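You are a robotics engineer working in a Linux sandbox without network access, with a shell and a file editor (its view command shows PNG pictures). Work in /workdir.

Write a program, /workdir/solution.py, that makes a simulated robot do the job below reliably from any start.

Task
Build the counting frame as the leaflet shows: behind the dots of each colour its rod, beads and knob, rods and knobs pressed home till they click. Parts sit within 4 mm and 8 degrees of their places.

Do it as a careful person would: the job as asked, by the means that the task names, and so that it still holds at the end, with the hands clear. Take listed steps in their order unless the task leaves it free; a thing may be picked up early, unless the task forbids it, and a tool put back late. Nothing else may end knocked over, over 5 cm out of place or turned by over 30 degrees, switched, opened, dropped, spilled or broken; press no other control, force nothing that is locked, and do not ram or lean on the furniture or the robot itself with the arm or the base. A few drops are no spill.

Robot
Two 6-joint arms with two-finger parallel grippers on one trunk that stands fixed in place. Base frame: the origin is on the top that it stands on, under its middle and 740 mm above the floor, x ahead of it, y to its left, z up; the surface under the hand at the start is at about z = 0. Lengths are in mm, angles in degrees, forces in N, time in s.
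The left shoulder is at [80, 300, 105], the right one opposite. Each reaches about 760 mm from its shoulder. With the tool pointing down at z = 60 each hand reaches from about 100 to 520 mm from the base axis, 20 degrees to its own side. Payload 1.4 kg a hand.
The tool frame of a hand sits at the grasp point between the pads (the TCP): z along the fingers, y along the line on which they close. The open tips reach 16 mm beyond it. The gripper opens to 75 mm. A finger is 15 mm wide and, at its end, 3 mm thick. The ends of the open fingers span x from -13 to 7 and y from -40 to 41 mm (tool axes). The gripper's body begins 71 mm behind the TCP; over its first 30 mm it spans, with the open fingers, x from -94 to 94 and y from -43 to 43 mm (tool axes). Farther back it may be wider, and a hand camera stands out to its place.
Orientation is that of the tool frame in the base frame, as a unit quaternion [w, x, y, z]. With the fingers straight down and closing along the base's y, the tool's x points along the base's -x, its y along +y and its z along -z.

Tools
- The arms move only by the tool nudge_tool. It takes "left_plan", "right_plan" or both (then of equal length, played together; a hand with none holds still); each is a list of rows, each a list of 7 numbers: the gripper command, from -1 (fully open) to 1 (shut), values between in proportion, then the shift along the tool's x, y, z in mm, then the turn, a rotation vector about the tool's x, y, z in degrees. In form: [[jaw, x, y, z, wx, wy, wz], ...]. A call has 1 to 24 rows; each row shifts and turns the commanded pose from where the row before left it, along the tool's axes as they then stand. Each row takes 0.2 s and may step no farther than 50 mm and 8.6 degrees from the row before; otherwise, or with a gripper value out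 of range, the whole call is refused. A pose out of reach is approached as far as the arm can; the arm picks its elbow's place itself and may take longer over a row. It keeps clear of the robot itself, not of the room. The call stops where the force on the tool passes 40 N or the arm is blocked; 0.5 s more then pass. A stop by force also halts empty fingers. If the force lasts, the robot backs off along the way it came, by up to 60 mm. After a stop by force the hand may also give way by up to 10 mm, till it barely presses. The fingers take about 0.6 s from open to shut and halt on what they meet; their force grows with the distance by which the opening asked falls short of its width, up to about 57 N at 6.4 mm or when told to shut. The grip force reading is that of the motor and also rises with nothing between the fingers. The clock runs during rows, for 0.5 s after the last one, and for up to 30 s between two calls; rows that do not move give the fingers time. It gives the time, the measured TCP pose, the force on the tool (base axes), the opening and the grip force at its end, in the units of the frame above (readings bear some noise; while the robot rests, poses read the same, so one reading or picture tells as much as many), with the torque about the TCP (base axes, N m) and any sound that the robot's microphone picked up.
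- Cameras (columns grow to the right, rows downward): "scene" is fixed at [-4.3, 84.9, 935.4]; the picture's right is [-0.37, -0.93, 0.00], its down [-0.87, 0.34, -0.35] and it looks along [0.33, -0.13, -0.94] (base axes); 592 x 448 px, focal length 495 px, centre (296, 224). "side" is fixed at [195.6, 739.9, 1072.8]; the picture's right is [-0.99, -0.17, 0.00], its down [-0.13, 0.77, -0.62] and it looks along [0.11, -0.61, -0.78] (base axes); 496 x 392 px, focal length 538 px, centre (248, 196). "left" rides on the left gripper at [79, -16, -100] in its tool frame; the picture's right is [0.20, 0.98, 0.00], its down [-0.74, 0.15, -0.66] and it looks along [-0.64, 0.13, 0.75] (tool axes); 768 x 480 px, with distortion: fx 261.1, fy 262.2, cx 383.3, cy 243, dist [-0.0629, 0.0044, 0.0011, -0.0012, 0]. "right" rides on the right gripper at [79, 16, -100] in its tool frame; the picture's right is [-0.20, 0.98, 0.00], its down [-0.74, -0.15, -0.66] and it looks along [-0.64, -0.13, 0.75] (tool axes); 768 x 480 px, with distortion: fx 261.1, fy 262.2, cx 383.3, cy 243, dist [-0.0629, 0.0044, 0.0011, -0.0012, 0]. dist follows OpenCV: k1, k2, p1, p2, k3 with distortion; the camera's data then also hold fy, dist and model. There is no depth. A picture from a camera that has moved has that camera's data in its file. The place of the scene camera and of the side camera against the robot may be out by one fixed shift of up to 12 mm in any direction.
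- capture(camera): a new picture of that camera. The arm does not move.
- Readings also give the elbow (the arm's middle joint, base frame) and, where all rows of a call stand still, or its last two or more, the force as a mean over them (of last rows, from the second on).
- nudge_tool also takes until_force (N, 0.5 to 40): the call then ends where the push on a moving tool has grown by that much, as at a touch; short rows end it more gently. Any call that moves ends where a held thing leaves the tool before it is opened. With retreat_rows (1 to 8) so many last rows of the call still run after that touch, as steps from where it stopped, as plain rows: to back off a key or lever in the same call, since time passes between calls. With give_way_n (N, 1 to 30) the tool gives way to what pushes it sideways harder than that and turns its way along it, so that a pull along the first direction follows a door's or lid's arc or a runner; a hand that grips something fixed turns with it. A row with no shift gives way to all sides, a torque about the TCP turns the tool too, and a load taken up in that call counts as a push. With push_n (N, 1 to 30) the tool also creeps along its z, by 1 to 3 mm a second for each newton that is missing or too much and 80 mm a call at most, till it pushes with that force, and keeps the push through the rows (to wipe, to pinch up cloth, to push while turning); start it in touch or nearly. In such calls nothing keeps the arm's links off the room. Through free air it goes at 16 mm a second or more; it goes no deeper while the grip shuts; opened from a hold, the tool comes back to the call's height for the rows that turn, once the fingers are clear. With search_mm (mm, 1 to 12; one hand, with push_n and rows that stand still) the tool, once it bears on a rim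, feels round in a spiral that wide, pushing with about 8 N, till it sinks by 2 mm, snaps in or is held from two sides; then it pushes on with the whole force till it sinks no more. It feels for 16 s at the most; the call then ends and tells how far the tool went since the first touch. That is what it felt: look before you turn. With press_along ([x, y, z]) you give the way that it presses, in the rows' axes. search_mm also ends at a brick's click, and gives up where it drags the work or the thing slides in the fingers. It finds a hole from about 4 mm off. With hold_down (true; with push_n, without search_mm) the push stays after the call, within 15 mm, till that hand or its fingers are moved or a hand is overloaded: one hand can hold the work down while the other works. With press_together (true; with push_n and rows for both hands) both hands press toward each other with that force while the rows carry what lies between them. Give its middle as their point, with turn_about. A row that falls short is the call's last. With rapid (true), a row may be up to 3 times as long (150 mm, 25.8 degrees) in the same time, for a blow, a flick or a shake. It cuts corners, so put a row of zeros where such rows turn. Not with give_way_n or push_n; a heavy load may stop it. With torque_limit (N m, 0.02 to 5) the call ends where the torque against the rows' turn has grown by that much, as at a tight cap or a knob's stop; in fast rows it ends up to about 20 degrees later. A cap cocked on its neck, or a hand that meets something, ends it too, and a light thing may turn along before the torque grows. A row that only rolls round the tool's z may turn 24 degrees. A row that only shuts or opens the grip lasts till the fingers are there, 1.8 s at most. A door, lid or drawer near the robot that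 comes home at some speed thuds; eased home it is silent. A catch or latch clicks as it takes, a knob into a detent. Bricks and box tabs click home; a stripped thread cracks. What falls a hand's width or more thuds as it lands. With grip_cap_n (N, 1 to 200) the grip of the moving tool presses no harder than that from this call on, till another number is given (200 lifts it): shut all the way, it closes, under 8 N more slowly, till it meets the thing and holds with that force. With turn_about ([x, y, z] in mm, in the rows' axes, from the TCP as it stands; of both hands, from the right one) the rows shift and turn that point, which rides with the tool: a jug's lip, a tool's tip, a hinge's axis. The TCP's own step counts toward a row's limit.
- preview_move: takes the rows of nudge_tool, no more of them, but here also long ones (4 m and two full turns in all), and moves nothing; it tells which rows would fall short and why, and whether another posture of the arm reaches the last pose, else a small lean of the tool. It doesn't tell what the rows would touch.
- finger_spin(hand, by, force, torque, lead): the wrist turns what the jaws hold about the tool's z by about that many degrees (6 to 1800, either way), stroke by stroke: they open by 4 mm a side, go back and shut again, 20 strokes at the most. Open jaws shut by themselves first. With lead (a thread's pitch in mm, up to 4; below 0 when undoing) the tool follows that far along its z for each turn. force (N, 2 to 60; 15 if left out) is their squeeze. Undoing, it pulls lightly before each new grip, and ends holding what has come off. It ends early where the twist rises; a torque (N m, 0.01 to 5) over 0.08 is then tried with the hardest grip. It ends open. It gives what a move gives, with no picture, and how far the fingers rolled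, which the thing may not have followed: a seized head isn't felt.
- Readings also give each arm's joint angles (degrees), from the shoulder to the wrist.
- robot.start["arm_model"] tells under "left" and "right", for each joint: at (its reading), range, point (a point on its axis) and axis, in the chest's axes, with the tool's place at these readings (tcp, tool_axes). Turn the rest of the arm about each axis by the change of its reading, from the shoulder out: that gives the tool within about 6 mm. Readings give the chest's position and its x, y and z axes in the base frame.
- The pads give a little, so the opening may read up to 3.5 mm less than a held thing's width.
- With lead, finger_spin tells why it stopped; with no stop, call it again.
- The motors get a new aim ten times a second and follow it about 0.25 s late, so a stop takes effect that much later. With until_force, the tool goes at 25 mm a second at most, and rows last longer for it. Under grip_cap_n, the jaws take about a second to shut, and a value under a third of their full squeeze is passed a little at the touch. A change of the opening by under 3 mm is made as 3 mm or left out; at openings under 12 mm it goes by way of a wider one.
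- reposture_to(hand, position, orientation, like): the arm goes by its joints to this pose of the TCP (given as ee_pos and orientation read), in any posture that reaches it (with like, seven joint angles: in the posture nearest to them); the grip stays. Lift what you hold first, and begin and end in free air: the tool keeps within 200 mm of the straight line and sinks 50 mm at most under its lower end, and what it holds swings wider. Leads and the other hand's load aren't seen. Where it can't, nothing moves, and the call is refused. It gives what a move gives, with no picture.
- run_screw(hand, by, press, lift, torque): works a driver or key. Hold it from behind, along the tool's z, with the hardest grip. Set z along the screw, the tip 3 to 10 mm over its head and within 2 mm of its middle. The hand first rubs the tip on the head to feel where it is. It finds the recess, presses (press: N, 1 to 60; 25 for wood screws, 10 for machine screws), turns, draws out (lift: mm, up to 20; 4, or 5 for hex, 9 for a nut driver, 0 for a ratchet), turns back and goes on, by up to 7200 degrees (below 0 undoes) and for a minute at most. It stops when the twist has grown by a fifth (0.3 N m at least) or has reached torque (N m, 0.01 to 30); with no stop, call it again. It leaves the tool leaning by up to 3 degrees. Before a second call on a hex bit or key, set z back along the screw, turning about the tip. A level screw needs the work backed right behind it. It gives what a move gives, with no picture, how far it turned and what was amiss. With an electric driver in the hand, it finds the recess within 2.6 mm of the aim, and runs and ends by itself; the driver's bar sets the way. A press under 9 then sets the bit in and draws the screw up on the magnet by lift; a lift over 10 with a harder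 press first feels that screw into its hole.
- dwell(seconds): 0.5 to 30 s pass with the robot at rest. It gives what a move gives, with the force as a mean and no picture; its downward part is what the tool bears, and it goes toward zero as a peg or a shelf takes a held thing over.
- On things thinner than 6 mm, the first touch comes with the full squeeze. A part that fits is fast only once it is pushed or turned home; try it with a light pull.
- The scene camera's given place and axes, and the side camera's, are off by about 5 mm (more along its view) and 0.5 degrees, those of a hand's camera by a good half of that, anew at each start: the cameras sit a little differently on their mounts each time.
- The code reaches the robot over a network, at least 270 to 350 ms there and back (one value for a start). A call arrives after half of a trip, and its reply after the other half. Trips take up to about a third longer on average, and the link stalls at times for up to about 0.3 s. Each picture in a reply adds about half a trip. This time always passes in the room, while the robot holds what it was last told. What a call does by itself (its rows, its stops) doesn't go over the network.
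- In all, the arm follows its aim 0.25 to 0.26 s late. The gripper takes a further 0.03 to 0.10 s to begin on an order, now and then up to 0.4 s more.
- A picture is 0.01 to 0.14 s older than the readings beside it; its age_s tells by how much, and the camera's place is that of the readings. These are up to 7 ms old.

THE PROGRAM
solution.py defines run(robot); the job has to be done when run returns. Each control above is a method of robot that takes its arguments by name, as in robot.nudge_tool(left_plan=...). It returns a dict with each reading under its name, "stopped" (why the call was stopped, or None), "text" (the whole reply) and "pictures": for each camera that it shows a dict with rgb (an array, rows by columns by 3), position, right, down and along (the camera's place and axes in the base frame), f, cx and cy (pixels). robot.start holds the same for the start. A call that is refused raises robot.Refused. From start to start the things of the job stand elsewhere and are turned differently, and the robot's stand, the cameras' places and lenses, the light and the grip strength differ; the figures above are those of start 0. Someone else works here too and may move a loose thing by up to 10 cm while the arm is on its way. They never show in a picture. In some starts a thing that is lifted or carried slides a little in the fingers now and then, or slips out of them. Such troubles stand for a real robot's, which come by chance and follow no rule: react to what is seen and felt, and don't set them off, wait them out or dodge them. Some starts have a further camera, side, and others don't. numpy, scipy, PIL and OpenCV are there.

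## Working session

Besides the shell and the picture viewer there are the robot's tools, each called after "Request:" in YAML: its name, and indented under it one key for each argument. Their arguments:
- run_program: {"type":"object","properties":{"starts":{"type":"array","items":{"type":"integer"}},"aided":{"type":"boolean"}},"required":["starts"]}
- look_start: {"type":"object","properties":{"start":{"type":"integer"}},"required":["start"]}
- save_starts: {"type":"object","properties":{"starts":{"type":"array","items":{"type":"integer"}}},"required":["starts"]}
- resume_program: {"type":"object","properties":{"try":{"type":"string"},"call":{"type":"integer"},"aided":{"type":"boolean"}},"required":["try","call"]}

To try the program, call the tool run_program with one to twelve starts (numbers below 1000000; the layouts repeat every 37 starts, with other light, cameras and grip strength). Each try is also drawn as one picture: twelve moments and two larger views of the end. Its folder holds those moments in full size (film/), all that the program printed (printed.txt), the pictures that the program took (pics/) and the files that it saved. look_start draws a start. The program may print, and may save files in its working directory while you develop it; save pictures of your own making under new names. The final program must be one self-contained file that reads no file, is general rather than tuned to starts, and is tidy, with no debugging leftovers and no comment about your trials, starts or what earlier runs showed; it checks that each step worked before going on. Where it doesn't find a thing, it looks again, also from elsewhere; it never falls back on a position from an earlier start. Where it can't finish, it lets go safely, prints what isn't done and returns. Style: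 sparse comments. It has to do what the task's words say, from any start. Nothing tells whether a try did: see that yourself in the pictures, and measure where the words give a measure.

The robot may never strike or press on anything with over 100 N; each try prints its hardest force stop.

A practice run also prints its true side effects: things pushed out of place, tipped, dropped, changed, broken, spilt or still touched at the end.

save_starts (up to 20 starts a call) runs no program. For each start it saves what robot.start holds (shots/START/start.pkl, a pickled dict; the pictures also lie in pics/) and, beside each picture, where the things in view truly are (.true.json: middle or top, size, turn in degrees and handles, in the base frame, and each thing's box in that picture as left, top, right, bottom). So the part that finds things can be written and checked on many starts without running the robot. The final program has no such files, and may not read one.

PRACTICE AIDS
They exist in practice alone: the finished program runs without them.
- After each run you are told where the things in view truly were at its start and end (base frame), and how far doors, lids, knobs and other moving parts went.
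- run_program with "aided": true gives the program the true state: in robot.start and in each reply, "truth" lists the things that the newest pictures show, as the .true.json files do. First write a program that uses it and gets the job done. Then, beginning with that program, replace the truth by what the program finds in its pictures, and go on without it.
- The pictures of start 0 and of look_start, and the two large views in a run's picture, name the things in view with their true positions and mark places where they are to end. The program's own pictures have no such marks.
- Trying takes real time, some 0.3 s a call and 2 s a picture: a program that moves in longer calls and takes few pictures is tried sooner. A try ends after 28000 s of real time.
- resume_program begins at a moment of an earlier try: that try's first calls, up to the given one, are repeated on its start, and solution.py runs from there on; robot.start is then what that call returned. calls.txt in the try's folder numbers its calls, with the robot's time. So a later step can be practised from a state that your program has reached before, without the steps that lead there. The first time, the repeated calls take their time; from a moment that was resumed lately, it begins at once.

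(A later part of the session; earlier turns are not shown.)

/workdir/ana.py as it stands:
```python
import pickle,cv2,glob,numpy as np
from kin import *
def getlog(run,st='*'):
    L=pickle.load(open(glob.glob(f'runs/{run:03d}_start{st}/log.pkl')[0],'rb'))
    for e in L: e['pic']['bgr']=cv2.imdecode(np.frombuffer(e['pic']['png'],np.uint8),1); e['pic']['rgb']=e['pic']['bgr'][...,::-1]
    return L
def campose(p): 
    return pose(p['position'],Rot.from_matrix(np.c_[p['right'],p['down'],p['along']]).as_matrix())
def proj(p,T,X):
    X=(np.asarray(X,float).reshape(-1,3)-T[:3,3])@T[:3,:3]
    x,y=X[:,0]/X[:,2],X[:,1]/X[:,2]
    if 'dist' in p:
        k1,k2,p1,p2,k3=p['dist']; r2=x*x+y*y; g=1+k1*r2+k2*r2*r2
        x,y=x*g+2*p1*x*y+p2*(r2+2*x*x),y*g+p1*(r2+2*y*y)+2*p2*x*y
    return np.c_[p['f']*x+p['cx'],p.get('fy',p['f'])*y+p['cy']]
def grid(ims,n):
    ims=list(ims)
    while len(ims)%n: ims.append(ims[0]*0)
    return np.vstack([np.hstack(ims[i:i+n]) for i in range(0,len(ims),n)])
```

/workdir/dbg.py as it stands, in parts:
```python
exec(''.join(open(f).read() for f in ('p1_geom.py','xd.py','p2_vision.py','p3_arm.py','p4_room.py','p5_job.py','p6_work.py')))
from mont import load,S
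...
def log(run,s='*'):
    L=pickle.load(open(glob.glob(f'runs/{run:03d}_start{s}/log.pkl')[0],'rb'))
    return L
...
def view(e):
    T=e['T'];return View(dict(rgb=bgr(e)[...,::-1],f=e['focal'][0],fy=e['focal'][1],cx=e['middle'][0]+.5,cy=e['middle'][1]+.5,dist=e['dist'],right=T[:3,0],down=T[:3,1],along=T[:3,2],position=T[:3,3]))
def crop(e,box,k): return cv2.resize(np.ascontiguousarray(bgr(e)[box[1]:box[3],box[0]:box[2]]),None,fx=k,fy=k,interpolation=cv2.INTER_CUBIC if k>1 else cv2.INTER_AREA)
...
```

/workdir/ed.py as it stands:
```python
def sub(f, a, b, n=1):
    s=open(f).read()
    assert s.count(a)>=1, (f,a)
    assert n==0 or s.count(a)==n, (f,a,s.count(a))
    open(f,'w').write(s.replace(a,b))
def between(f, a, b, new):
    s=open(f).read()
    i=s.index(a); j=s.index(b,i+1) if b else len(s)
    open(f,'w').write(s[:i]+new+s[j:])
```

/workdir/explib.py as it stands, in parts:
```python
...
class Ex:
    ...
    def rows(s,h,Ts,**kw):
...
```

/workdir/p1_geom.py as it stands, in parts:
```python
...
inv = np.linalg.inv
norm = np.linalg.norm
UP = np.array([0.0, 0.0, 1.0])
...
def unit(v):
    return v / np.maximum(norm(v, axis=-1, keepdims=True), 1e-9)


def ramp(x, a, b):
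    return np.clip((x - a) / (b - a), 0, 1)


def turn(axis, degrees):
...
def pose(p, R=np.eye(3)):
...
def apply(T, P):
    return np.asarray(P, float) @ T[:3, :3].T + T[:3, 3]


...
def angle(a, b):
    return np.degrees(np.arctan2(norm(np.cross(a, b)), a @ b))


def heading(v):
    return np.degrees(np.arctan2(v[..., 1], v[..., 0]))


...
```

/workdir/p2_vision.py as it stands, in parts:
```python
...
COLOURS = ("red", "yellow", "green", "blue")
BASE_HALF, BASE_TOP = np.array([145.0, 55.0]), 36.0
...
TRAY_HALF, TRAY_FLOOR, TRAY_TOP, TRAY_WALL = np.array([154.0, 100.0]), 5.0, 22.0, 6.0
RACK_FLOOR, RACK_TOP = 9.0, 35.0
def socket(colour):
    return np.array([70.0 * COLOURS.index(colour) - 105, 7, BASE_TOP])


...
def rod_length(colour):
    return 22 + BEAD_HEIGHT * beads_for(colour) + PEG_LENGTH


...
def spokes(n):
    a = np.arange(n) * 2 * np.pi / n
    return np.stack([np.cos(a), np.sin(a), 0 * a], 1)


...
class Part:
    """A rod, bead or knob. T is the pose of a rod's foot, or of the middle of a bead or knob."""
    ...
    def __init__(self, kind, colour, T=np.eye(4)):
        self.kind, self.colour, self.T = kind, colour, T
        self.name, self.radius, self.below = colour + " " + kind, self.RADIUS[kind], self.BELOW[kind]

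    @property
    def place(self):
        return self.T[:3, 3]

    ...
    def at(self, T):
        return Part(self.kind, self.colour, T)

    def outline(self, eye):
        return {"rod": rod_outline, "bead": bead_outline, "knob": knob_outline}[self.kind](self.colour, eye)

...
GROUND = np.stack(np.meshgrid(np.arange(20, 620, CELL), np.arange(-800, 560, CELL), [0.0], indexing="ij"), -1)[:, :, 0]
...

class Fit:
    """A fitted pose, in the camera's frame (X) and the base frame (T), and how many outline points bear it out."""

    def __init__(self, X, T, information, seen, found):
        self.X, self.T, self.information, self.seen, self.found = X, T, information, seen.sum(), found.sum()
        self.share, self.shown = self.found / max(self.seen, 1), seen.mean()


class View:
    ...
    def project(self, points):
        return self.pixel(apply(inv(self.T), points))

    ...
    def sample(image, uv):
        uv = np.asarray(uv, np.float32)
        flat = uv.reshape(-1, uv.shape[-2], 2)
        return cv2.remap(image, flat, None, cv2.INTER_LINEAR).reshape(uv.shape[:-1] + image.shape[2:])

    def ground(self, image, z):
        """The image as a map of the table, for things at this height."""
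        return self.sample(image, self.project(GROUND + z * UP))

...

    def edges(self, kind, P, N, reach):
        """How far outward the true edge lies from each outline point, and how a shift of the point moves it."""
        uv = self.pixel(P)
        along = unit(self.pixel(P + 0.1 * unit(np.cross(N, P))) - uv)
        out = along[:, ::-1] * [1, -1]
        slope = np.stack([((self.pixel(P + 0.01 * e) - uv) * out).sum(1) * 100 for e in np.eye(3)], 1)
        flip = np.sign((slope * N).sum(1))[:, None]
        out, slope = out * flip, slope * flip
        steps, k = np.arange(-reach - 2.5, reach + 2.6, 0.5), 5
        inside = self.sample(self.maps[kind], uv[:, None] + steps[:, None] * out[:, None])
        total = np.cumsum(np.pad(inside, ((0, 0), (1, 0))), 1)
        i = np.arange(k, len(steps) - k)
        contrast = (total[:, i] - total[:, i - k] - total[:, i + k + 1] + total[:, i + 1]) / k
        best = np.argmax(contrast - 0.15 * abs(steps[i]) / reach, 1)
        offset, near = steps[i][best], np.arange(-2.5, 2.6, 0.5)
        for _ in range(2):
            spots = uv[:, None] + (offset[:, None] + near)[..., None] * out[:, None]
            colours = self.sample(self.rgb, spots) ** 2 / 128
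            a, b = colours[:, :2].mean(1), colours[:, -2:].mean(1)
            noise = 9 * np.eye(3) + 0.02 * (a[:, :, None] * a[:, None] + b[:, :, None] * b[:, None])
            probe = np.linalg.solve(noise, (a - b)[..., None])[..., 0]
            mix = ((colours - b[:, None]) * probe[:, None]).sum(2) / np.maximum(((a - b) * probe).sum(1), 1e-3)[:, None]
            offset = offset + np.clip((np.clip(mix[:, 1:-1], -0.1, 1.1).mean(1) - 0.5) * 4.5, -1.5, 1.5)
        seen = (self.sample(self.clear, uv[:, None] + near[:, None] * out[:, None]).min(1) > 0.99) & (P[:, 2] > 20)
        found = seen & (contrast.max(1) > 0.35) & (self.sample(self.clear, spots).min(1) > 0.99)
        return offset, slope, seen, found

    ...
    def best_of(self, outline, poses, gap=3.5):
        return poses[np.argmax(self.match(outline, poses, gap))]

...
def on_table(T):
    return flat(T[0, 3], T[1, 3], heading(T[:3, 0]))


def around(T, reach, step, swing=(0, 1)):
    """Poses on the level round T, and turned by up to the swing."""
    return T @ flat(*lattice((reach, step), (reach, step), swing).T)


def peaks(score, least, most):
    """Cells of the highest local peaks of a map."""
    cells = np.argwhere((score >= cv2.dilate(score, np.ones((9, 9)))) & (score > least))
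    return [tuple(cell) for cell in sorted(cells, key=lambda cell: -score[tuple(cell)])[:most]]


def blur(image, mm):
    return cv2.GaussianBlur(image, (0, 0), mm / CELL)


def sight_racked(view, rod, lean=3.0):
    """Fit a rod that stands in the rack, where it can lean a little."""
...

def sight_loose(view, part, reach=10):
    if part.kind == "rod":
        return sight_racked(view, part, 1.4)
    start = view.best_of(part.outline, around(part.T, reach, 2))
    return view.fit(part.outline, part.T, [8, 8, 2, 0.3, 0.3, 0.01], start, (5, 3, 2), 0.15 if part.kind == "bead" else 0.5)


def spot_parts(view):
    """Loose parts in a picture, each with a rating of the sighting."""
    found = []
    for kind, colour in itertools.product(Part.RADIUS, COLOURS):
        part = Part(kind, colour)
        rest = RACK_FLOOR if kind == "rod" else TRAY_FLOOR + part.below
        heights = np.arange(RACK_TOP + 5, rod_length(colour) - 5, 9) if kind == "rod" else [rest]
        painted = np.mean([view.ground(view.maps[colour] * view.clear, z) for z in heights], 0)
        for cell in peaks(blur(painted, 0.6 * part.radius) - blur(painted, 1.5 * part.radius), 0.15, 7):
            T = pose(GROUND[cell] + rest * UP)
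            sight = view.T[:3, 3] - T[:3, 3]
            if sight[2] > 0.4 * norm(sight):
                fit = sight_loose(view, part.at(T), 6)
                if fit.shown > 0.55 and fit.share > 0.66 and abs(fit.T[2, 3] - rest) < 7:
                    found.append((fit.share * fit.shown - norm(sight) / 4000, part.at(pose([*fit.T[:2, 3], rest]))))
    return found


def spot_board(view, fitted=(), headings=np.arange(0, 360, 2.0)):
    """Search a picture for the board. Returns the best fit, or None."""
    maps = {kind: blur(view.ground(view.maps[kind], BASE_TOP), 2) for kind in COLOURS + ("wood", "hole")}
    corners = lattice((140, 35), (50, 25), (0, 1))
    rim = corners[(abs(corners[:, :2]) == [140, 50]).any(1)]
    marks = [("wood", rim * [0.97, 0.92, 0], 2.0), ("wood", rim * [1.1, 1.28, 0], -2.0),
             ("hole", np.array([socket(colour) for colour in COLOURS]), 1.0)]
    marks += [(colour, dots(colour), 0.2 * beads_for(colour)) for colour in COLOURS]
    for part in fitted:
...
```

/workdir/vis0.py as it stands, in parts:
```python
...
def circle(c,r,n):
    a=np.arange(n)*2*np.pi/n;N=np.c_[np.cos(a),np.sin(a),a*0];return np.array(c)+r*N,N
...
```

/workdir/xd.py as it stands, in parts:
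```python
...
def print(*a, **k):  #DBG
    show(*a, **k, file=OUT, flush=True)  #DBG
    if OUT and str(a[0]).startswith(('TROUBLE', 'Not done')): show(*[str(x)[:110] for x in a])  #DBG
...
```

View /workdir/v/a.png

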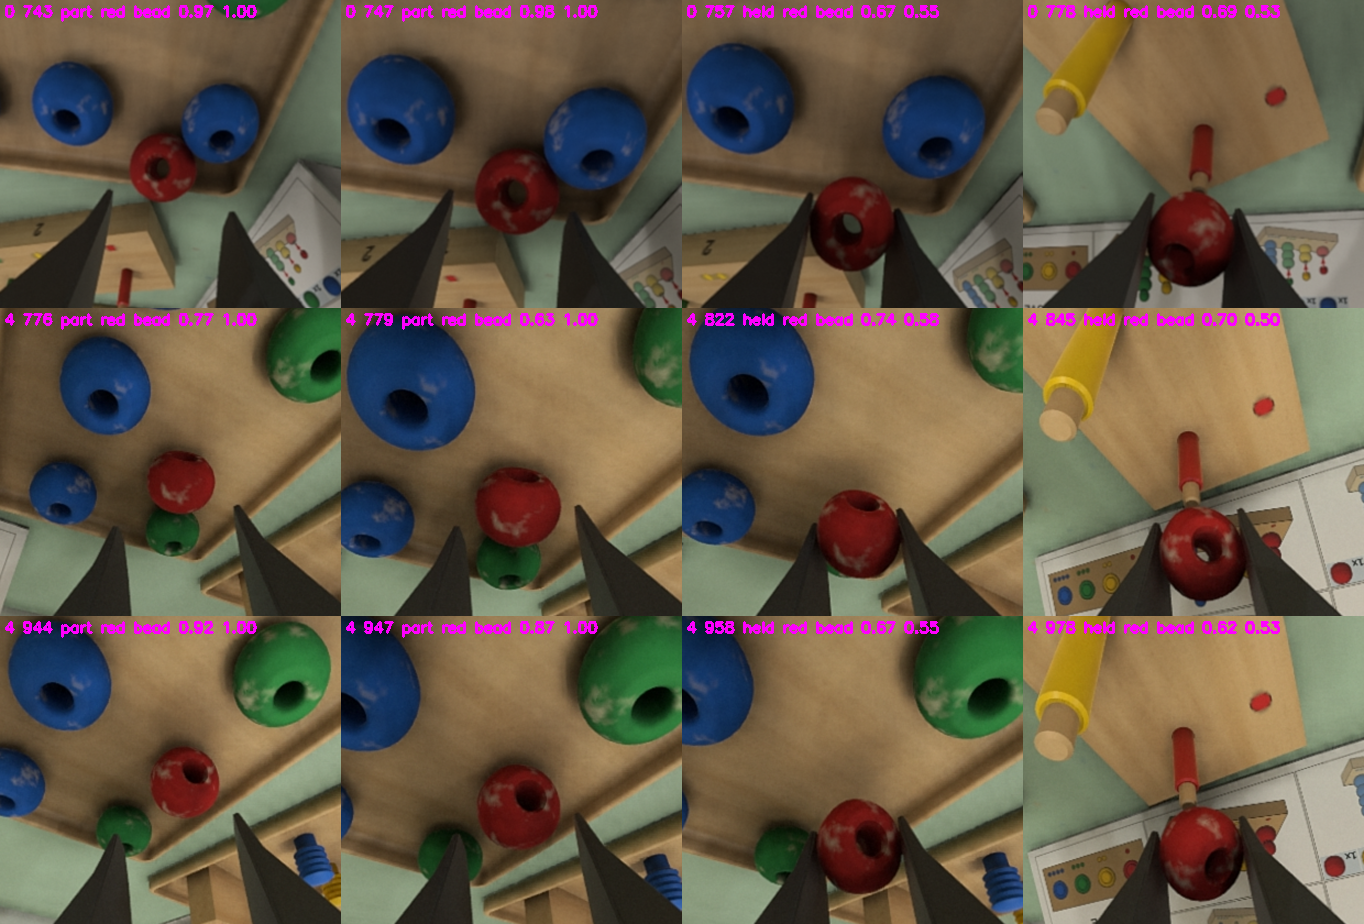

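```bash
cd /workdir && mkdir -p bak/b42 && cp p*.py bak/b42/ && cat > e.py <<'EOF'
from ed import *
sub('p2_vision.py','''        self.name, self.radius, self.below = colour + " " + kind, self.RADIUS[kind], self.BELOW[kind]
''','''        self.name, self.radius, self.below = colour + " " + kind, self.RADIUS[kind], self.BELOW[kind]
        self.bore = UP
''')
sub('p2_vision.py','''class Fit:
''','''# The ways that a bead's bore may run.
BORES = np.vstack([UP] + [np.sin(tip) * spokes(round(45 * np.sin(tip))) + np.cos(tip) * UP for tip in np.radians(np.arange(8, 90, 8))])


class Fit:
''')
sub('p2_vision.py','''    def edges(self, kind''','''    def bores(self, bead):
        """For each of the BORES, how clearly a mouth shows at its nearer end."""
        toward = unit(self.T[:3, 3] - bead.place)
        ends = BORES * np.sign(BORES @ toward)[:, None]
        across = unit(np.cross(ends, [0.6, 0.8, 0.1]))
        rings = spokes(10) @ np.stack([across, np.cross(ends, across), ends], 1)
        paint = self.maps[bead.colour] * self.rgb.max(2)
        uv = np.stack([self.project(bead.place + height * ends[:, None] + radius * rings)
                       for radius, height in ((2, 16), (5, 16), (11, 16.5))])
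        samples = self.sample(paint, uv)
        inner, outer = samples[:2].mean((0, 2)), np.percentile(samples[2], 30, axis=1)
        shown = self.sample(self.clear, uv).min((0, 2)) * ramp(ends @ toward, 0.2, 0.5)
        return shown * np.maximum(outer - inner, 0) / (np.median(samples[2]) + 10)

    def edges(self, kind''')
between('p2_vision.py','def spot_parts(','def spot_board(','''def spot_parts(view, board):
    """Loose parts in a picture: a rating of each sighting, the part, and for a bead how its bore shows."""
    found = []
    floors = ("rod", RACK_FLOOR), ("bead", TRAY_FLOOR), ("bead", BASE_TOP), ("knob", TRAY_FLOOR)
    for (kind, floor), colour in itertools.product(floors, COLOURS):
        part = Part(kind, colour)
        rest = floor + part.below
        heights = np.arange(RACK_TOP + 5, rod_length(colour) - 5, 9) if kind == "rod" else [rest]
        painted = np.mean([view.ground(view.maps[colour] * view.clear, z) for z in heights], 0)
        for cell in peaks(blur(painted, 0.6 * part.radius) - blur(painted, 1.5 * part.radius), 0.15, 7):
            T = pose(GROUND[cell] + rest * UP)
            sight, on_board = view.T[:3, 3] - T[:3, 3], apply(inv(board), T[:3, 3])[:2]
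            threaded = min(norm(on_board - socket(c)[:2]) for c in COLOURS) < 20
            if sight[2] > 0.4 * norm(sight) and (abs(on_board) < BASE_HALF).all() == (floor == BASE_TOP) and not threaded:
                fit = sight_loose(view, part.at(T), 6)
                if fit.shown > 0.55 and fit.share > 0.6 + 0.06 * (kind != "bead") and abs(fit.T[2, 3] - rest) < 8:
                    bores = view.bores(part.at(fit.T)) if kind == "bead" else np.zeros(len(BORES))
                    found.append((fit.share * fit.shown - norm(sight) / 4000, part.at(pose([*fit.T[:2, 3], rest])), bores))
    return found


''')
EOF
python3 e.py; cat > t56.py <<'EOF'
from dbg import *
import sys
def surveys(run,s):
    L=log(run,s);groups=[];cur=[]
    for e in L:
        if e['tag'] in('scene','side','survey'):
            if cur and e['tag']!='survey' and cur[-1]['tag']=='survey': groups.append(cur);cur=[]
            cur.append(e)
    groups.append(cur)
    site=[e['more']['site'] for e in L if 'site' in e['more']][0]
    return [[e for e in g if e['tag']=='survey']+list({e['tag']:e for e in g if e['tag']!='survey'}.values()) for g in groups if g],on_table(site)
if __name__=='__main__':
  for a in sys.argv[1:]:
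    run,s=map(int,a.split(':'))
    G,board=surveys(run,s)
    for g in G:
        S_=[x for e in g for x in spot_parts(view(e),board) if x[1].kind=='bead']
        votes={};B={}
        for r,p,b in sorted(S_,key=lambda x:-x[0]):
            same=next((q for q in votes if q.name==p.name and norm(q.place-p.place)<20),p)
            votes[same]=votes.get(same,0)+r**2;B[same]=B.get(same,0)+b
        print(a,int(g[0]['time']),*['%s%s%.1f:%d(%.1f/%.1f)'%(p.colour[0],'^' if p.place[2]>40 else '',votes[p],angle(BORES[B[p].argmax()],UP),B[p].max(),B[p][:20].max()) for p in votes if votes[p]>.25])
EOF
python3 t56.py 42:0 42:4 42:21 > o0.txt 2>&1 & python3 t56.py 42:15 42:30 38:13 35:26 36:16 > o1.txt 2>&1; wait; cat o0.txt o1.txt
```

```text
42:0 195 g3.2:0(3.3/3.3) y4.0:0(4.0/4.0) r3.3:0(2.9/2.9) b3.4:0(2.9/2.9) b3.7:8(2.9/2.9) g3.9:0(4.2/4.2) b2.6:0(2.3/2.3) b3.2:0(3.4/3.4) g4.0:0(3.0/3.0) y1.3:7(1.9/1.9) y0.7:8(0.2/0.2)
42:0 722 g3.1:0(3.3/3.3) b2.7:8(3.1/3.1) b3.6:0(3.5/3.5) b3.5:0(4.2/4.2) b3.6:0(3.6/3.6) g3.3:0(2.9/2.9) y3.5:0(4.0/4.0) r2.4:40(2.2/1.0) y2.1:8(2.6/2.6) g3.1:0(4.2/4.2)
42:0 868 y3.6:0(3.8/3.8) g3.4:0(3.9/3.9) g3.2:0(3.1/3.1) b3.6:0(3.7/3.7) b3.3:7(3.2/3.2) g3.3:0(3.3/3.3) b2.7:0(3.5/3.5) b3.4:0(3.0/3.0) y2.7:8(3.2/3.2) r3.2:0(3.6/3.6)
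42:4 195 g3.0:0(3.3/3.3) y3.1:0(3.2/3.2) b3.7:0(3.9/3.9) y3.5:0(3.9/3.9) r3.0:0(2.8/2.8) b2.9:0(3.0/3.0) b2.9:0(2.7/2.7) g3.5:0(3.9/3.9) g2.8:0(2.6/2.6) b3.7:0(3.5/3.5)
42:4 762 b2.2:8(2.2/2.2) b2.2:7(2.3/2.3) g2.8:0(3.4/3.4) b2.2:0(2.5/2.5) y2.8:0(3.2/3.2) g3.1:0(3.5/3.5) b2.7:0(2.3/2.3) g2.4:0(2.5/2.5) y2.9:0(3.3/3.3) r0.8:32(0.7/0.3)
42:4 929 y3.5:0(3.6/3.6) b3.6:0(3.5/3.5) b2.7:8(3.1/3.1) b3.3:0(3.2/3.2) g3.5:0(3.4/3.4) b2.8:0(3.3/3.3) y2.6:0(3.4/3.4) g3.3:0(4.0/4.0) r3.7:64(1.6/0.0) g2.3:0(2.0/2.0)
42:4 1068 y3.0:0(3.4/3.4) g4.1:0(3.6/3.6) b3.5:0(2.8/2.8) y2.5:0(2.5/2.5) b2.8:8(2.6/2.6) b3.8:0(3.4/3.4) r3.2:7(2.7/2.7) b3.3:0(4.2/4.2) g2.3:0(2.8/2.8) g3.1:0(4.1/4.1)
42:4 1315 g4.0:0(3.9/3.9) b3.5:0(3.6/3.6) b3.3:8(3.0/3.0) y2.5:0(3.4/3.4) b2.9:0(3.1/3.1) g3.1:0(4.2/4.2) b2.9:0(3.6/3.6) g3.9:0(3.5/3.5)
42:21 214 g2.2:0(2.3/2.3) y2.4:0(2.5/2.5) g2.2:0(2.7/2.7) b2.5:0(3.0/3.0) b2.9:0(2.6/2.6) r2.7:0(2.9/2.9) b3.0:7(3.1/3.1) b2.9:0(3.2/3.2) y1.8:8(2.1/2.1) g2.0:7(2.8/2.8) b0.5:0(0.7/0.7) b0.5:0(0.7/0.7) g0.5:0(0.6/0.6) y0.5:0(0.6/0.6) b0.5:0(0.7/0.7) g0.5:0(0.7/0.7) r0.5:8(0.5/0.5) b0.5:8(0.6/0.6) g0.5:8(0.6/0.6) y0.4:0(0.6/0.6)
42:21 847 y1.1:0(1.8/1.8) b3.1:7(3.2/3.2) b3.0:0(3.0/3.0) y2.3:7(2.9/2.9) b3.0:0(2.6/2.6) g1.8:0(2.7/2.7) b2.4:0(3.2/3.2) g2.9:0(2.8/2.8) g2.8:0(3.1/3.1) r2.3:0(3.0/3.0) b0.5:0(0.7/0.7) b0.5:8(0.8/0.8) y0.5:0(0.6/0.6) r0.5:8(0.7/0.7) g0.5:0(0.7/0.7) b0.5:8(0.6/0.6) g0.5:0(0.6/0.6) b0.5:0(0.7/0.7) y0.4:0(0.6/0.6)
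42:21 1179 g3.0:0(3.0/3.0) b2.9:0(2.8/2.8) b2.1:7(2.5/2.5) b2.4:0(2.6/2.6) b3.0:0(3.1/3.1) g2.0:8(1.6/1.6) g2.5:0(2.7/2.7) r^0.5:16(0.8/0.8) b0.5:0(0.7/0.7) b0.5:8(0.8/0.8) g0.5:0(0.6/0.6) b0.5:8(0.7/0.7) b0.5:8(0.6/0.6) g0.5:0(0.6/0.6)
42:15 209 g3.1:0(3.0/3.0) b2.4:0(2.6/2.6) b2.4:0(2.5/2.5) b2.4:0(2.8/2.8) y2.4:0(2.7/2.7) g3.1:0(3.4/3.4) g2.6:0(2.7/2.7) r2.2:0(2.1/2.1) b2.4:0(2.7/2.7) y2.4:7(2.8/2.8)
42:15 497 y3.1:0(3.4/3.4) g2.9:0(3.4/3.4) b3.3:0(3.6/3.6) r2.2:0(2.1/2.1) b2.5:0(2.7/2.7) b3.1:0(3.2/3.2) b3.7:0(3.2/3.2) g2.3:0(2.3/2.3) g2.9:0(2.8/2.8) y2.9:0(3.5/3.5)
42:15 860 g3.2:0(2.7/2.7) y3.1:0(3.4/3.4) b2.9:0(3.4/3.4) b2.4:0(2.3/2.3) y2.8:7(3.1/3.1) b2.7:7(2.1/2.1) g2.6:0(3.1/3.1) g2.9:0(2.4/2.4) r3.0:8(2.9/2.9) b2.4:0(2.0/2.0)
42:30 192 r3.4:0(4.0/4.0) g3.1:0(2.9/2.9) g2.7:0(2.8/2.8) b3.4:0(3.8/3.8) b3.4:0(4.1/4.1) b3.4:0(3.4/3.4) g2.6:0(3.7/3.7) b2.5:0(3.6/3.6) y1.9:0(1.9/1.9) y2.5:0(3.4/3.4) g0.4:0(0.8/0.8)
42:30 773 g3.2:0(3.6/3.6) b2.9:0(3.1/3.1) b2.8:0(3.7/3.7) b2.9:0(3.6/3.6) y2.3:0(3.5/3.5) b2.7:0(3.5/3.5) y3.2:0(3.9/3.9) g3.3:0(3.7/3.7) r1.2:0(1.6/1.6) g2.2:0(3.8/3.8)
38:13 196 r3.1:0(3.7/3.7) b2.7:0(3.0/3.0) b3.3:0(3.5/3.5) g2.4:0(2.4/2.4) g2.6:0(2.8/2.8) g2.9:0(4.1/4.1) b1.8:0(2.3/2.3) y2.6:0(3.0/3.0) b2.3:0(3.5/3.5) y2.9:0(3.4/3.4)
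38:13 1090 b3.6:0(4.2/4.2) b3.2:0(3.6/3.6) y3.1:0(3.6/3.6) b2.7:0(2.9/2.9) g2.1:0(2.1/2.1) g3.3:0(4.0/4.0) b2.2:0(1.8/1.8) g3.3:0(3.1/3.1) b0.5:0(0.5/0.5) g0.5:0(0.6/0.6)
38:13 1539 b3.1:0(4.4/4.4) b2.2:0(3.0/3.0) b2.3:0(2.7/2.7)
35:26 181 r2.7:0(2.9/2.9) b2.7:0(3.1/3.1) y2.7:0(3.1/3.1) b3.0:0(3.0/3.0) g2.4:0(2.4/2.4) g3.4:0(4.1/4.1) b1.9:0(2.6/2.6) g2.6:0(2.7/2.7) b2.5:0(2.6/2.6) y2.3:0(3.3/3.3)
35:26 1235 b3.1:7(3.2/3.2) b2.3:8(2.4/2.4) b2.3:7(3.6/3.6) b1.9:24(3.1/2.9)
36:16 196 r1.7:0(1.5/1.5) b1.6:0(1.8/1.8) b2.3:0(2.3/2.3) b1.6:0(1.6/1.6) g2.7:0(2.9/2.9) y2.1:0(2.2/2.2) g2.9:0(3.3/3.3) g1.6:0(1.3/1.3) b1.8:0(2.8/2.8) y2.8:0(3.3/3.3) b1.1:0(1.2/1.2) b1.1:0(1.1/1.1) r1.1:0(1.2/1.2) b1.0:8(1.1/1.1) y0.5:0(0.7/0.7) g1.0:0(1.2/1.2) g0.5:0(0.7/0.7) b0.5:8(0.5/0.5)
36:16 1297 b2.8:0(2.9/2.9) b2.8:0(2.8/2.8) b3.5:0(4.2/4.2) g2.1:0(2.3/2.3) b2.5:0(2.4/2.4) g^0.5:40(0.1/0.1)
```

```bash
cd /workdir && cat > e.py <<'EOF'
from ed import *
between('p2_vision.py','def sight_loose(','def spot_parts(','''def sight_loose(view, part, reach=10):
    if part.kind == "rod":
        return sight_racked(view, part, 1.4)
    start = view.best_of(part.outline, around(part.T, reach, 2))
    fit = view.fit(part.outline, part.T, [8, 8, 2, 0.3, 0.3, 0.01], start, (5, 3, 2), 0.15 if part.kind == "bead" else 0.5)
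    if part.kind == "bead" and 0.35 < fit.share < 0.8:
        # It may have tipped over.
        for yaw in (0, 60, 120):
            T = pose(part.place + 5 * UP * (part.bore is UP), turn(2, yaw) @ turn(1, 80))
            other = view.fit(part.outline, T, [4, 4, 4, 30, 30, 0.01], pose(fit.T[:3, 3], T[:3, :3]), (6, 5, 3, 2), 0.15)
            if other.share > max(fit.share + 0.1, 0.8):
                return other
    return fit


''')
sub('p2_vision.py','fit.share > 0.6 + 0.06 * (kind != "bead") and abs(fit.T[2, 3] - rest) < 8','fit.share > 0.66 and abs(fit.T[2, 3] - rest) < 9')
EOF
python3 e.py; time (python3 t56.py 42:0 42:4 > o0.txt 2>&1 & python3 t56.py 42:15 42:30 38:13 35:26 > o1.txt 2>&1; wait); cat o0.txt o1.txt | sed -E 's/ [rgby][1-4]\.[0-9]:[078]\([^)]*\)/./g'
```

```text
42:0 195......... y0.7:0(0.0/0.0). y0.7:8(0.2/0.2) r0.3:0(0.0/0.0) b0.3:0(0.0/0.0)
42:0 722....... r2.4:40(2.2/1.0).. b0.3:0(0.0/0.0) r0.3:0(0.0/0.0)
42:0 868.......... r0.3:0(0.0/0.0) b0.3:0(0.0/0.0)
42:4 195.......... b0.9:0(0.0/0.0) y0.5:64(0.1/0.0) r0.5:72(0.1/0.0) r0.3:0(0.0/0.0) y0.3:0(0.0/0.0)
42:4 762....... r2.1:32(0.7/0.3).. r0.3:0(0.0/0.0) y0.3:0(0.0/0.0) b0.3:0(0.0/0.0)
42:4 929........ r3.9:64(1.6/0.0). b0.3:0(0.0/0.0) y0.3:0(0.0/0.0) r0.3:0(0.0/0.0)
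42:4 1068.......... b0.3:0(0.0/0.0) r0.3:0(0.0/0.0) y0.3:0(0.0/0.0)
42:4 1315........ b0.3:0(0.0/0.0) r0.3:0(0.0/0.0) y0.3:0(0.0/0.0)
42:15 209.......... r0.5:64(0.0/0.0) r0.3:0(0.0/0.0) y0.3:0(0.0/0.0)
42:15 497.......... y0.3:0(0.0/0.0) r0.3:0(0.0/0.0)
42:15 860.......... b0.6:0(0.0/0.0) r0.3:0(0.0/0.0) y0.3:0(0.0/0.0) b0.3:0(0.0/0.0)
42:30 192.......... b0.9:64(0.0/0.0) r0.9:72(0.0/0.0) y0.9:64(0.0/0.0) g0.4:0(0.8/0.8) b0.4:0(0.0/0.0)
42:30 773.......... r0.4:0(0.0/0.0) y0.4:0(0.0/0.0) b0.7:0(0.0/0.0)
38:13 196.......... r0.5:88(0.1/0.0) y0.3:0(0.0/0.0)
38:13 1090........ b0.6:0(0.0/0.0) r1.1:64(0.1/0.0) y0.5:48(0.0/0.0) b0.5:0(0.5/0.5) g0.5:0(0.6/0.6) y0.3:0(0.0/0.0)
38:13 1539... b0.3:0(0.0/0.0) y0.3:0(0.0/0.0)
35:26 181.......... r0.5:80(0.0/0.0)
35:26 1235... b1.9:24(3.1/2.9)
real	1m2.092s
user	1m44.558s
sys	0m0.720s
```

```bash
cd /workdir && cat > t57.py <<'EOF'
from t56 import *
ims=[]
for run,s,k in ((42,4,1),(42,4,2),(42,0,1)):
    G,board=surveys(run,s);g=G[k];rows=[];tot=0
    for e in g:
        v=view(e)
        for r,p,b in spot_parts(v,board):
            if p.name=='red bead' and p.place[1]>0 and 350<p.place[0]<480:
                rows.append((e,v,p,b));tot=tot+b
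    A=BORES[tot.argmax()];print(A,tot.max(),heading(A))
    for e,v,p,b in (rows+rows)[:8]:
        u=v.project(p.place[None])[0];w=int(v.focal[0]*36/norm(v.T[:3,3]-p.place));box=(int(u[0])-w,int(u[1])-w,int(u[0])+w,int(u[1])+w)
        kk=80/w;im=cv2.resize(crop(e,box,kk),(160,160))
        for a,col in ((A,(255,0,255)),(BORES[b.argmax()],(0,255,255))):
            a=a*np.sign(a@(v.T[:3,3]-p.place));q=(v.project((p.place+16*a)[None])[0]-box[:2])*kk;cv2.circle(im,(int(q[0]),int(q[1])),3,col,-1)
        cv2.putText(im,'%.2f'%b.max(),(4,16),0,.5,(255,255,255),1);ims.append(im)
cv2.imwrite('v/a.png',grid(ims,8))
EOF
python3 t57.py
```

```text
[-0.   -0.53  0.85] 0.6922007907420512 -90.00000000000001
[-0.8  -0.41  0.44] 1.6426954465067396 -153.0
[-0.24  0.6   0.77] 2.1849103750036893 111.72413793103448
```

View /workdir/v/a.png

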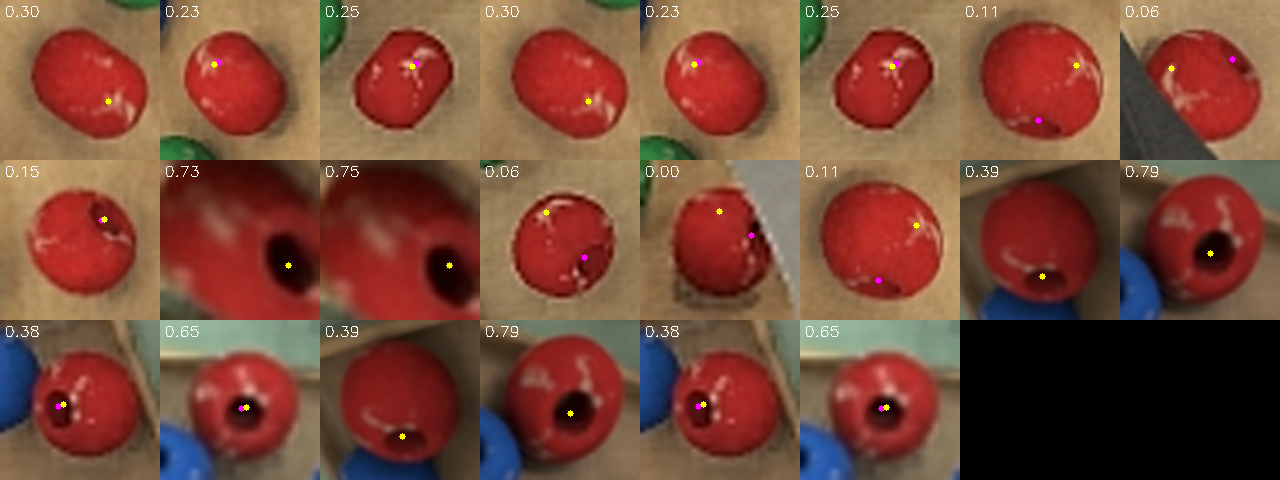

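```bash
cd /workdir && cat > e.py <<'EOF'
from ed import *
between('p2_vision.py','    def bores(','    def edges(','''    def bores(self, bead):
        """For each of the BORES, how clearly a dark mouth shows at its nearer end, and how it suits the bead's outline."""
        toward = unit(self.T[:3, 3] - bead.place)
        ends = BORES * np.sign(BORES @ toward)[:, None]
        across = unit(np.cross(ends, [0.6, 0.8, 0.1]))
        rings = spokes(10) @ np.stack([across, np.cross(ends, across), ends], 1)
        uv = np.stack([self.project(bead.place + 16 * ends[:, None] + radius * rings) for radius in (2, 5, 11)])
        values = self.sample(self.rgb.max(2), uv)
        inner, outer = values[:2].mean((0, 2)), np.percentile(values[2], 30, axis=1)
        shown = self.sample(self.clear, uv).min((0, 2)) * ramp(ends @ toward, 0.2, 0.5)
        unlike = np.min([norm(np.cross(BORES - way * bead.T[:3, 2], toward), axis=1) for way in (1, -1)], 0)
        return shown * np.maximum(outer - inner, 0) / (np.median(values[2]) + 10), 0.25 * np.exp(-(unlike / 0.35) ** 2)

''')
sub('p2_vision.py','''                    bores = view.bores(part.at(fit.T)) if kind == "bead" else np.zeros(len(BORES))
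                    found.append((fit.share * fit.shown - norm(sight) / 4000, part.at(pose([*fit.T[:2, 3], rest])), bores))
''','''                    mouths, shapes = view.bores(part.at(fit.T)) if kind == "bead" else np.zeros((2, len(BORES)))
                    rating = fit.share * fit.shown - norm(sight) / 4000 + 0.3 * mouths.max()
                    found.append((rating, part.at(pose([*fit.T[:2, 3], rest])), mouths + shapes))
                    found[-1][1].dbg = (view, fit, view.painted(part.at(fit.T)))  #DBG
''')
sub('t56.py',"p.place[2]>40 else '',votes[p]","p.place[2]>40 else '',votes[p]")
sub('t56.py',"for p in votes if votes[p]>.25])","""+'p%.2f z%d'%(p.dbg[2],p.dbg[1].T[2,3]) for p in votes if votes[p]>.25])
        for p in votes:
            if votes[p]>.45 and B[p].argmax()>20:
                v=p.dbg[0];u=v.project(p.place[None])[0];w=int(v.focal[0]*40/norm(v.T[:3,3]-p.place))
                im=cv2.resize(cv2.getRectSubPix(np.ascontiguousarray(v.raw[...,::-1]),(2*w,2*w),(float(u[0]),float(u[1]))),(120,120));cv2.putText(im,'%.1f %d'%(votes[p],heading(BORES[B[p].argmax()])),(4,16),0,.5,(255,0,255),1)
                cv2.imwrite('v/fp_%s_%d_%s%d.png'%(s,g[0]['time'],p.colour,p.place[0]),im)""")
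EOF
python3 e.py; rm -f v/fp_*; (python3 t56.py 42:0 42:4 > o0.txt 2>&1 & python3 t56.py 42:15 42:30 38:13 35:26 > o1.txt 2>&1; wait); cat o0.txt o1.txt | sed -E 's/ [rgby][1-7]\.[0-9]:[078]\([^)]*\)p(0\.[789].|1.00) z[0-9]*/./g'; python3 -c "
import cv2,glob
from ana import grid
cv2.imwrite('v/a.png',grid([cv2.imread(f) for f in sorted(glob.glob('v/fp_*'))],10))"
```

```text
42:0 195.......... y0.8:7(0.4/0.4)p0.97 z22 y0.8:80(0.2/0.0)p0.95 z22 b0.4:64(0.3/0.0)p0.81 z23 r0.4:72(0.3/0.0)p0.87 z24
42:0 722......... r3.5:40(2.3/1.0)p0.95 z23 b0.4:64(0.3/0.0)p0.82 z24 r0.4:72(0.3/0.0)p0.86 z24
42:0 868.......... b0.4:64(0.3/0.0)p0.82 z24 r0.4:72(0.3/0.0)p0.88 z24
42:4 195.......... b1.1:64(0.4/0.0)p0.95 z20 r0.6:64(0.3/0.0)p0.94 z21 y0.6:64(0.3/0.0)p0.95 z20 r0.4:64(0.3/0.0)p0.91 z24 y0.3:88(0.2/0.0)p0.97 z24
42:4 762......... r2.1:80(0.7/0.1)p0.97 z28 b0.4:64(0.3/0.0)p0.84 z23 r0.4:64(0.3/0.0)p0.94 z23 y0.3:80(0.2/0.0)p0.97 z25
42:4 929......... r5.0:64(2.5/1.5)p1.00 z22 b0.4:72(0.3/0.0)p0.89 z23 r0.3:64(0.3/0.0)p0.87 z23 y0.3:80(0.2/0.0)p0.91 z24
42:4 1068.......... b0.4:88(0.3/0.0)p0.81 z22 r0.4:64(0.3/0.0)p0.89 z24 y0.3:80(0.2/0.0)p0.93 z24
42:4 1315........ b0.4:64(0.3/0.0)p0.84 z23 r0.4:64(0.3/0.0)p0.94 z23 y0.3:88(0.2/0.0)p0.93 z24
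42:15 209.......... r0.6:64(0.3/0.0)p0.92 z20 r0.3:0(0.5/0.5)p1.00 z22 r0.3:80(0.2/0.0)p0.91 z23 g0.3:0(0.5/0.5)p0.98 z21 b0.3:80(0.3/0.0)p0.78 z22 y0.3:88(0.2/0.0)p0.96 z25
42:15 497.......... g0.3:0(0.5/0.5)p0.98 z22 r0.3:0(0.5/0.5)p1.00 z22 g0.3:0(0.5/0.5)p0.98 z21 r0.3:80(0.2/0.0)p0.91 z23 y0.3:88(0.2/0.0)p0.98 z25 b0.3:80(0.3/0.0)p0.78 z22
42:15 860.......... b0.8:64(0.5/0.0)p0.94 z19 g0.3:0(0.6/0.6)p0.98 z22 y0.3:8(0.5/0.5)p1.00 z21 b0.3:80(0.3/0.0)p0.78 z22 g0.3:0(0.5/0.5)p0.98 z21 r0.3:80(0.2/0.0)p0.90 z23 y0.3:88(0.2/0.0)p0.98 z25
42:30 192.......... g0.8:0(1.0/1.0)p0.98 z22 b1.1:64(0.5/0.0)p0.93 z19 r1.0:72(0.6/0.0)p0.97 z18 y0.9:80(0.5/0.0)p0.99 z16 b0.4:56(0.4/0.0)p0.85 z23
42:30 773.......... b0.8:72(0.4/0.0)p0.87 z23 r0.4:64(0.3/0.0)p0.89 z25 y0.4:80(0.2/0.0)p0.97 z25
38:13 196.......... r0.6:56(0.3/0.0)p0.94 z21 y0.3:72(0.2/0.0)p0.90 z24
38:13 1090........ g0.7:0(0.8/0.8)p0.99 z22 b0.7:56(0.4/0.0)p0.93 z20 r1.3:72(0.4/0.0)p0.96 z20 y0.6:88(0.2/0.0)p0.96 z17 y0.3:72(0.2/0.0)p0.91 z24
38:13 1539... b0.4:72(0.4/0.0)p0.96 z20 y0.3:72(0.2/0.0)p0.90 z24
35:26 181.......... r0.6:64(0.3/0.0)p0.89 z22
35:26 1235... b3.3:16(3.3/3.3)p0.92 z24
```

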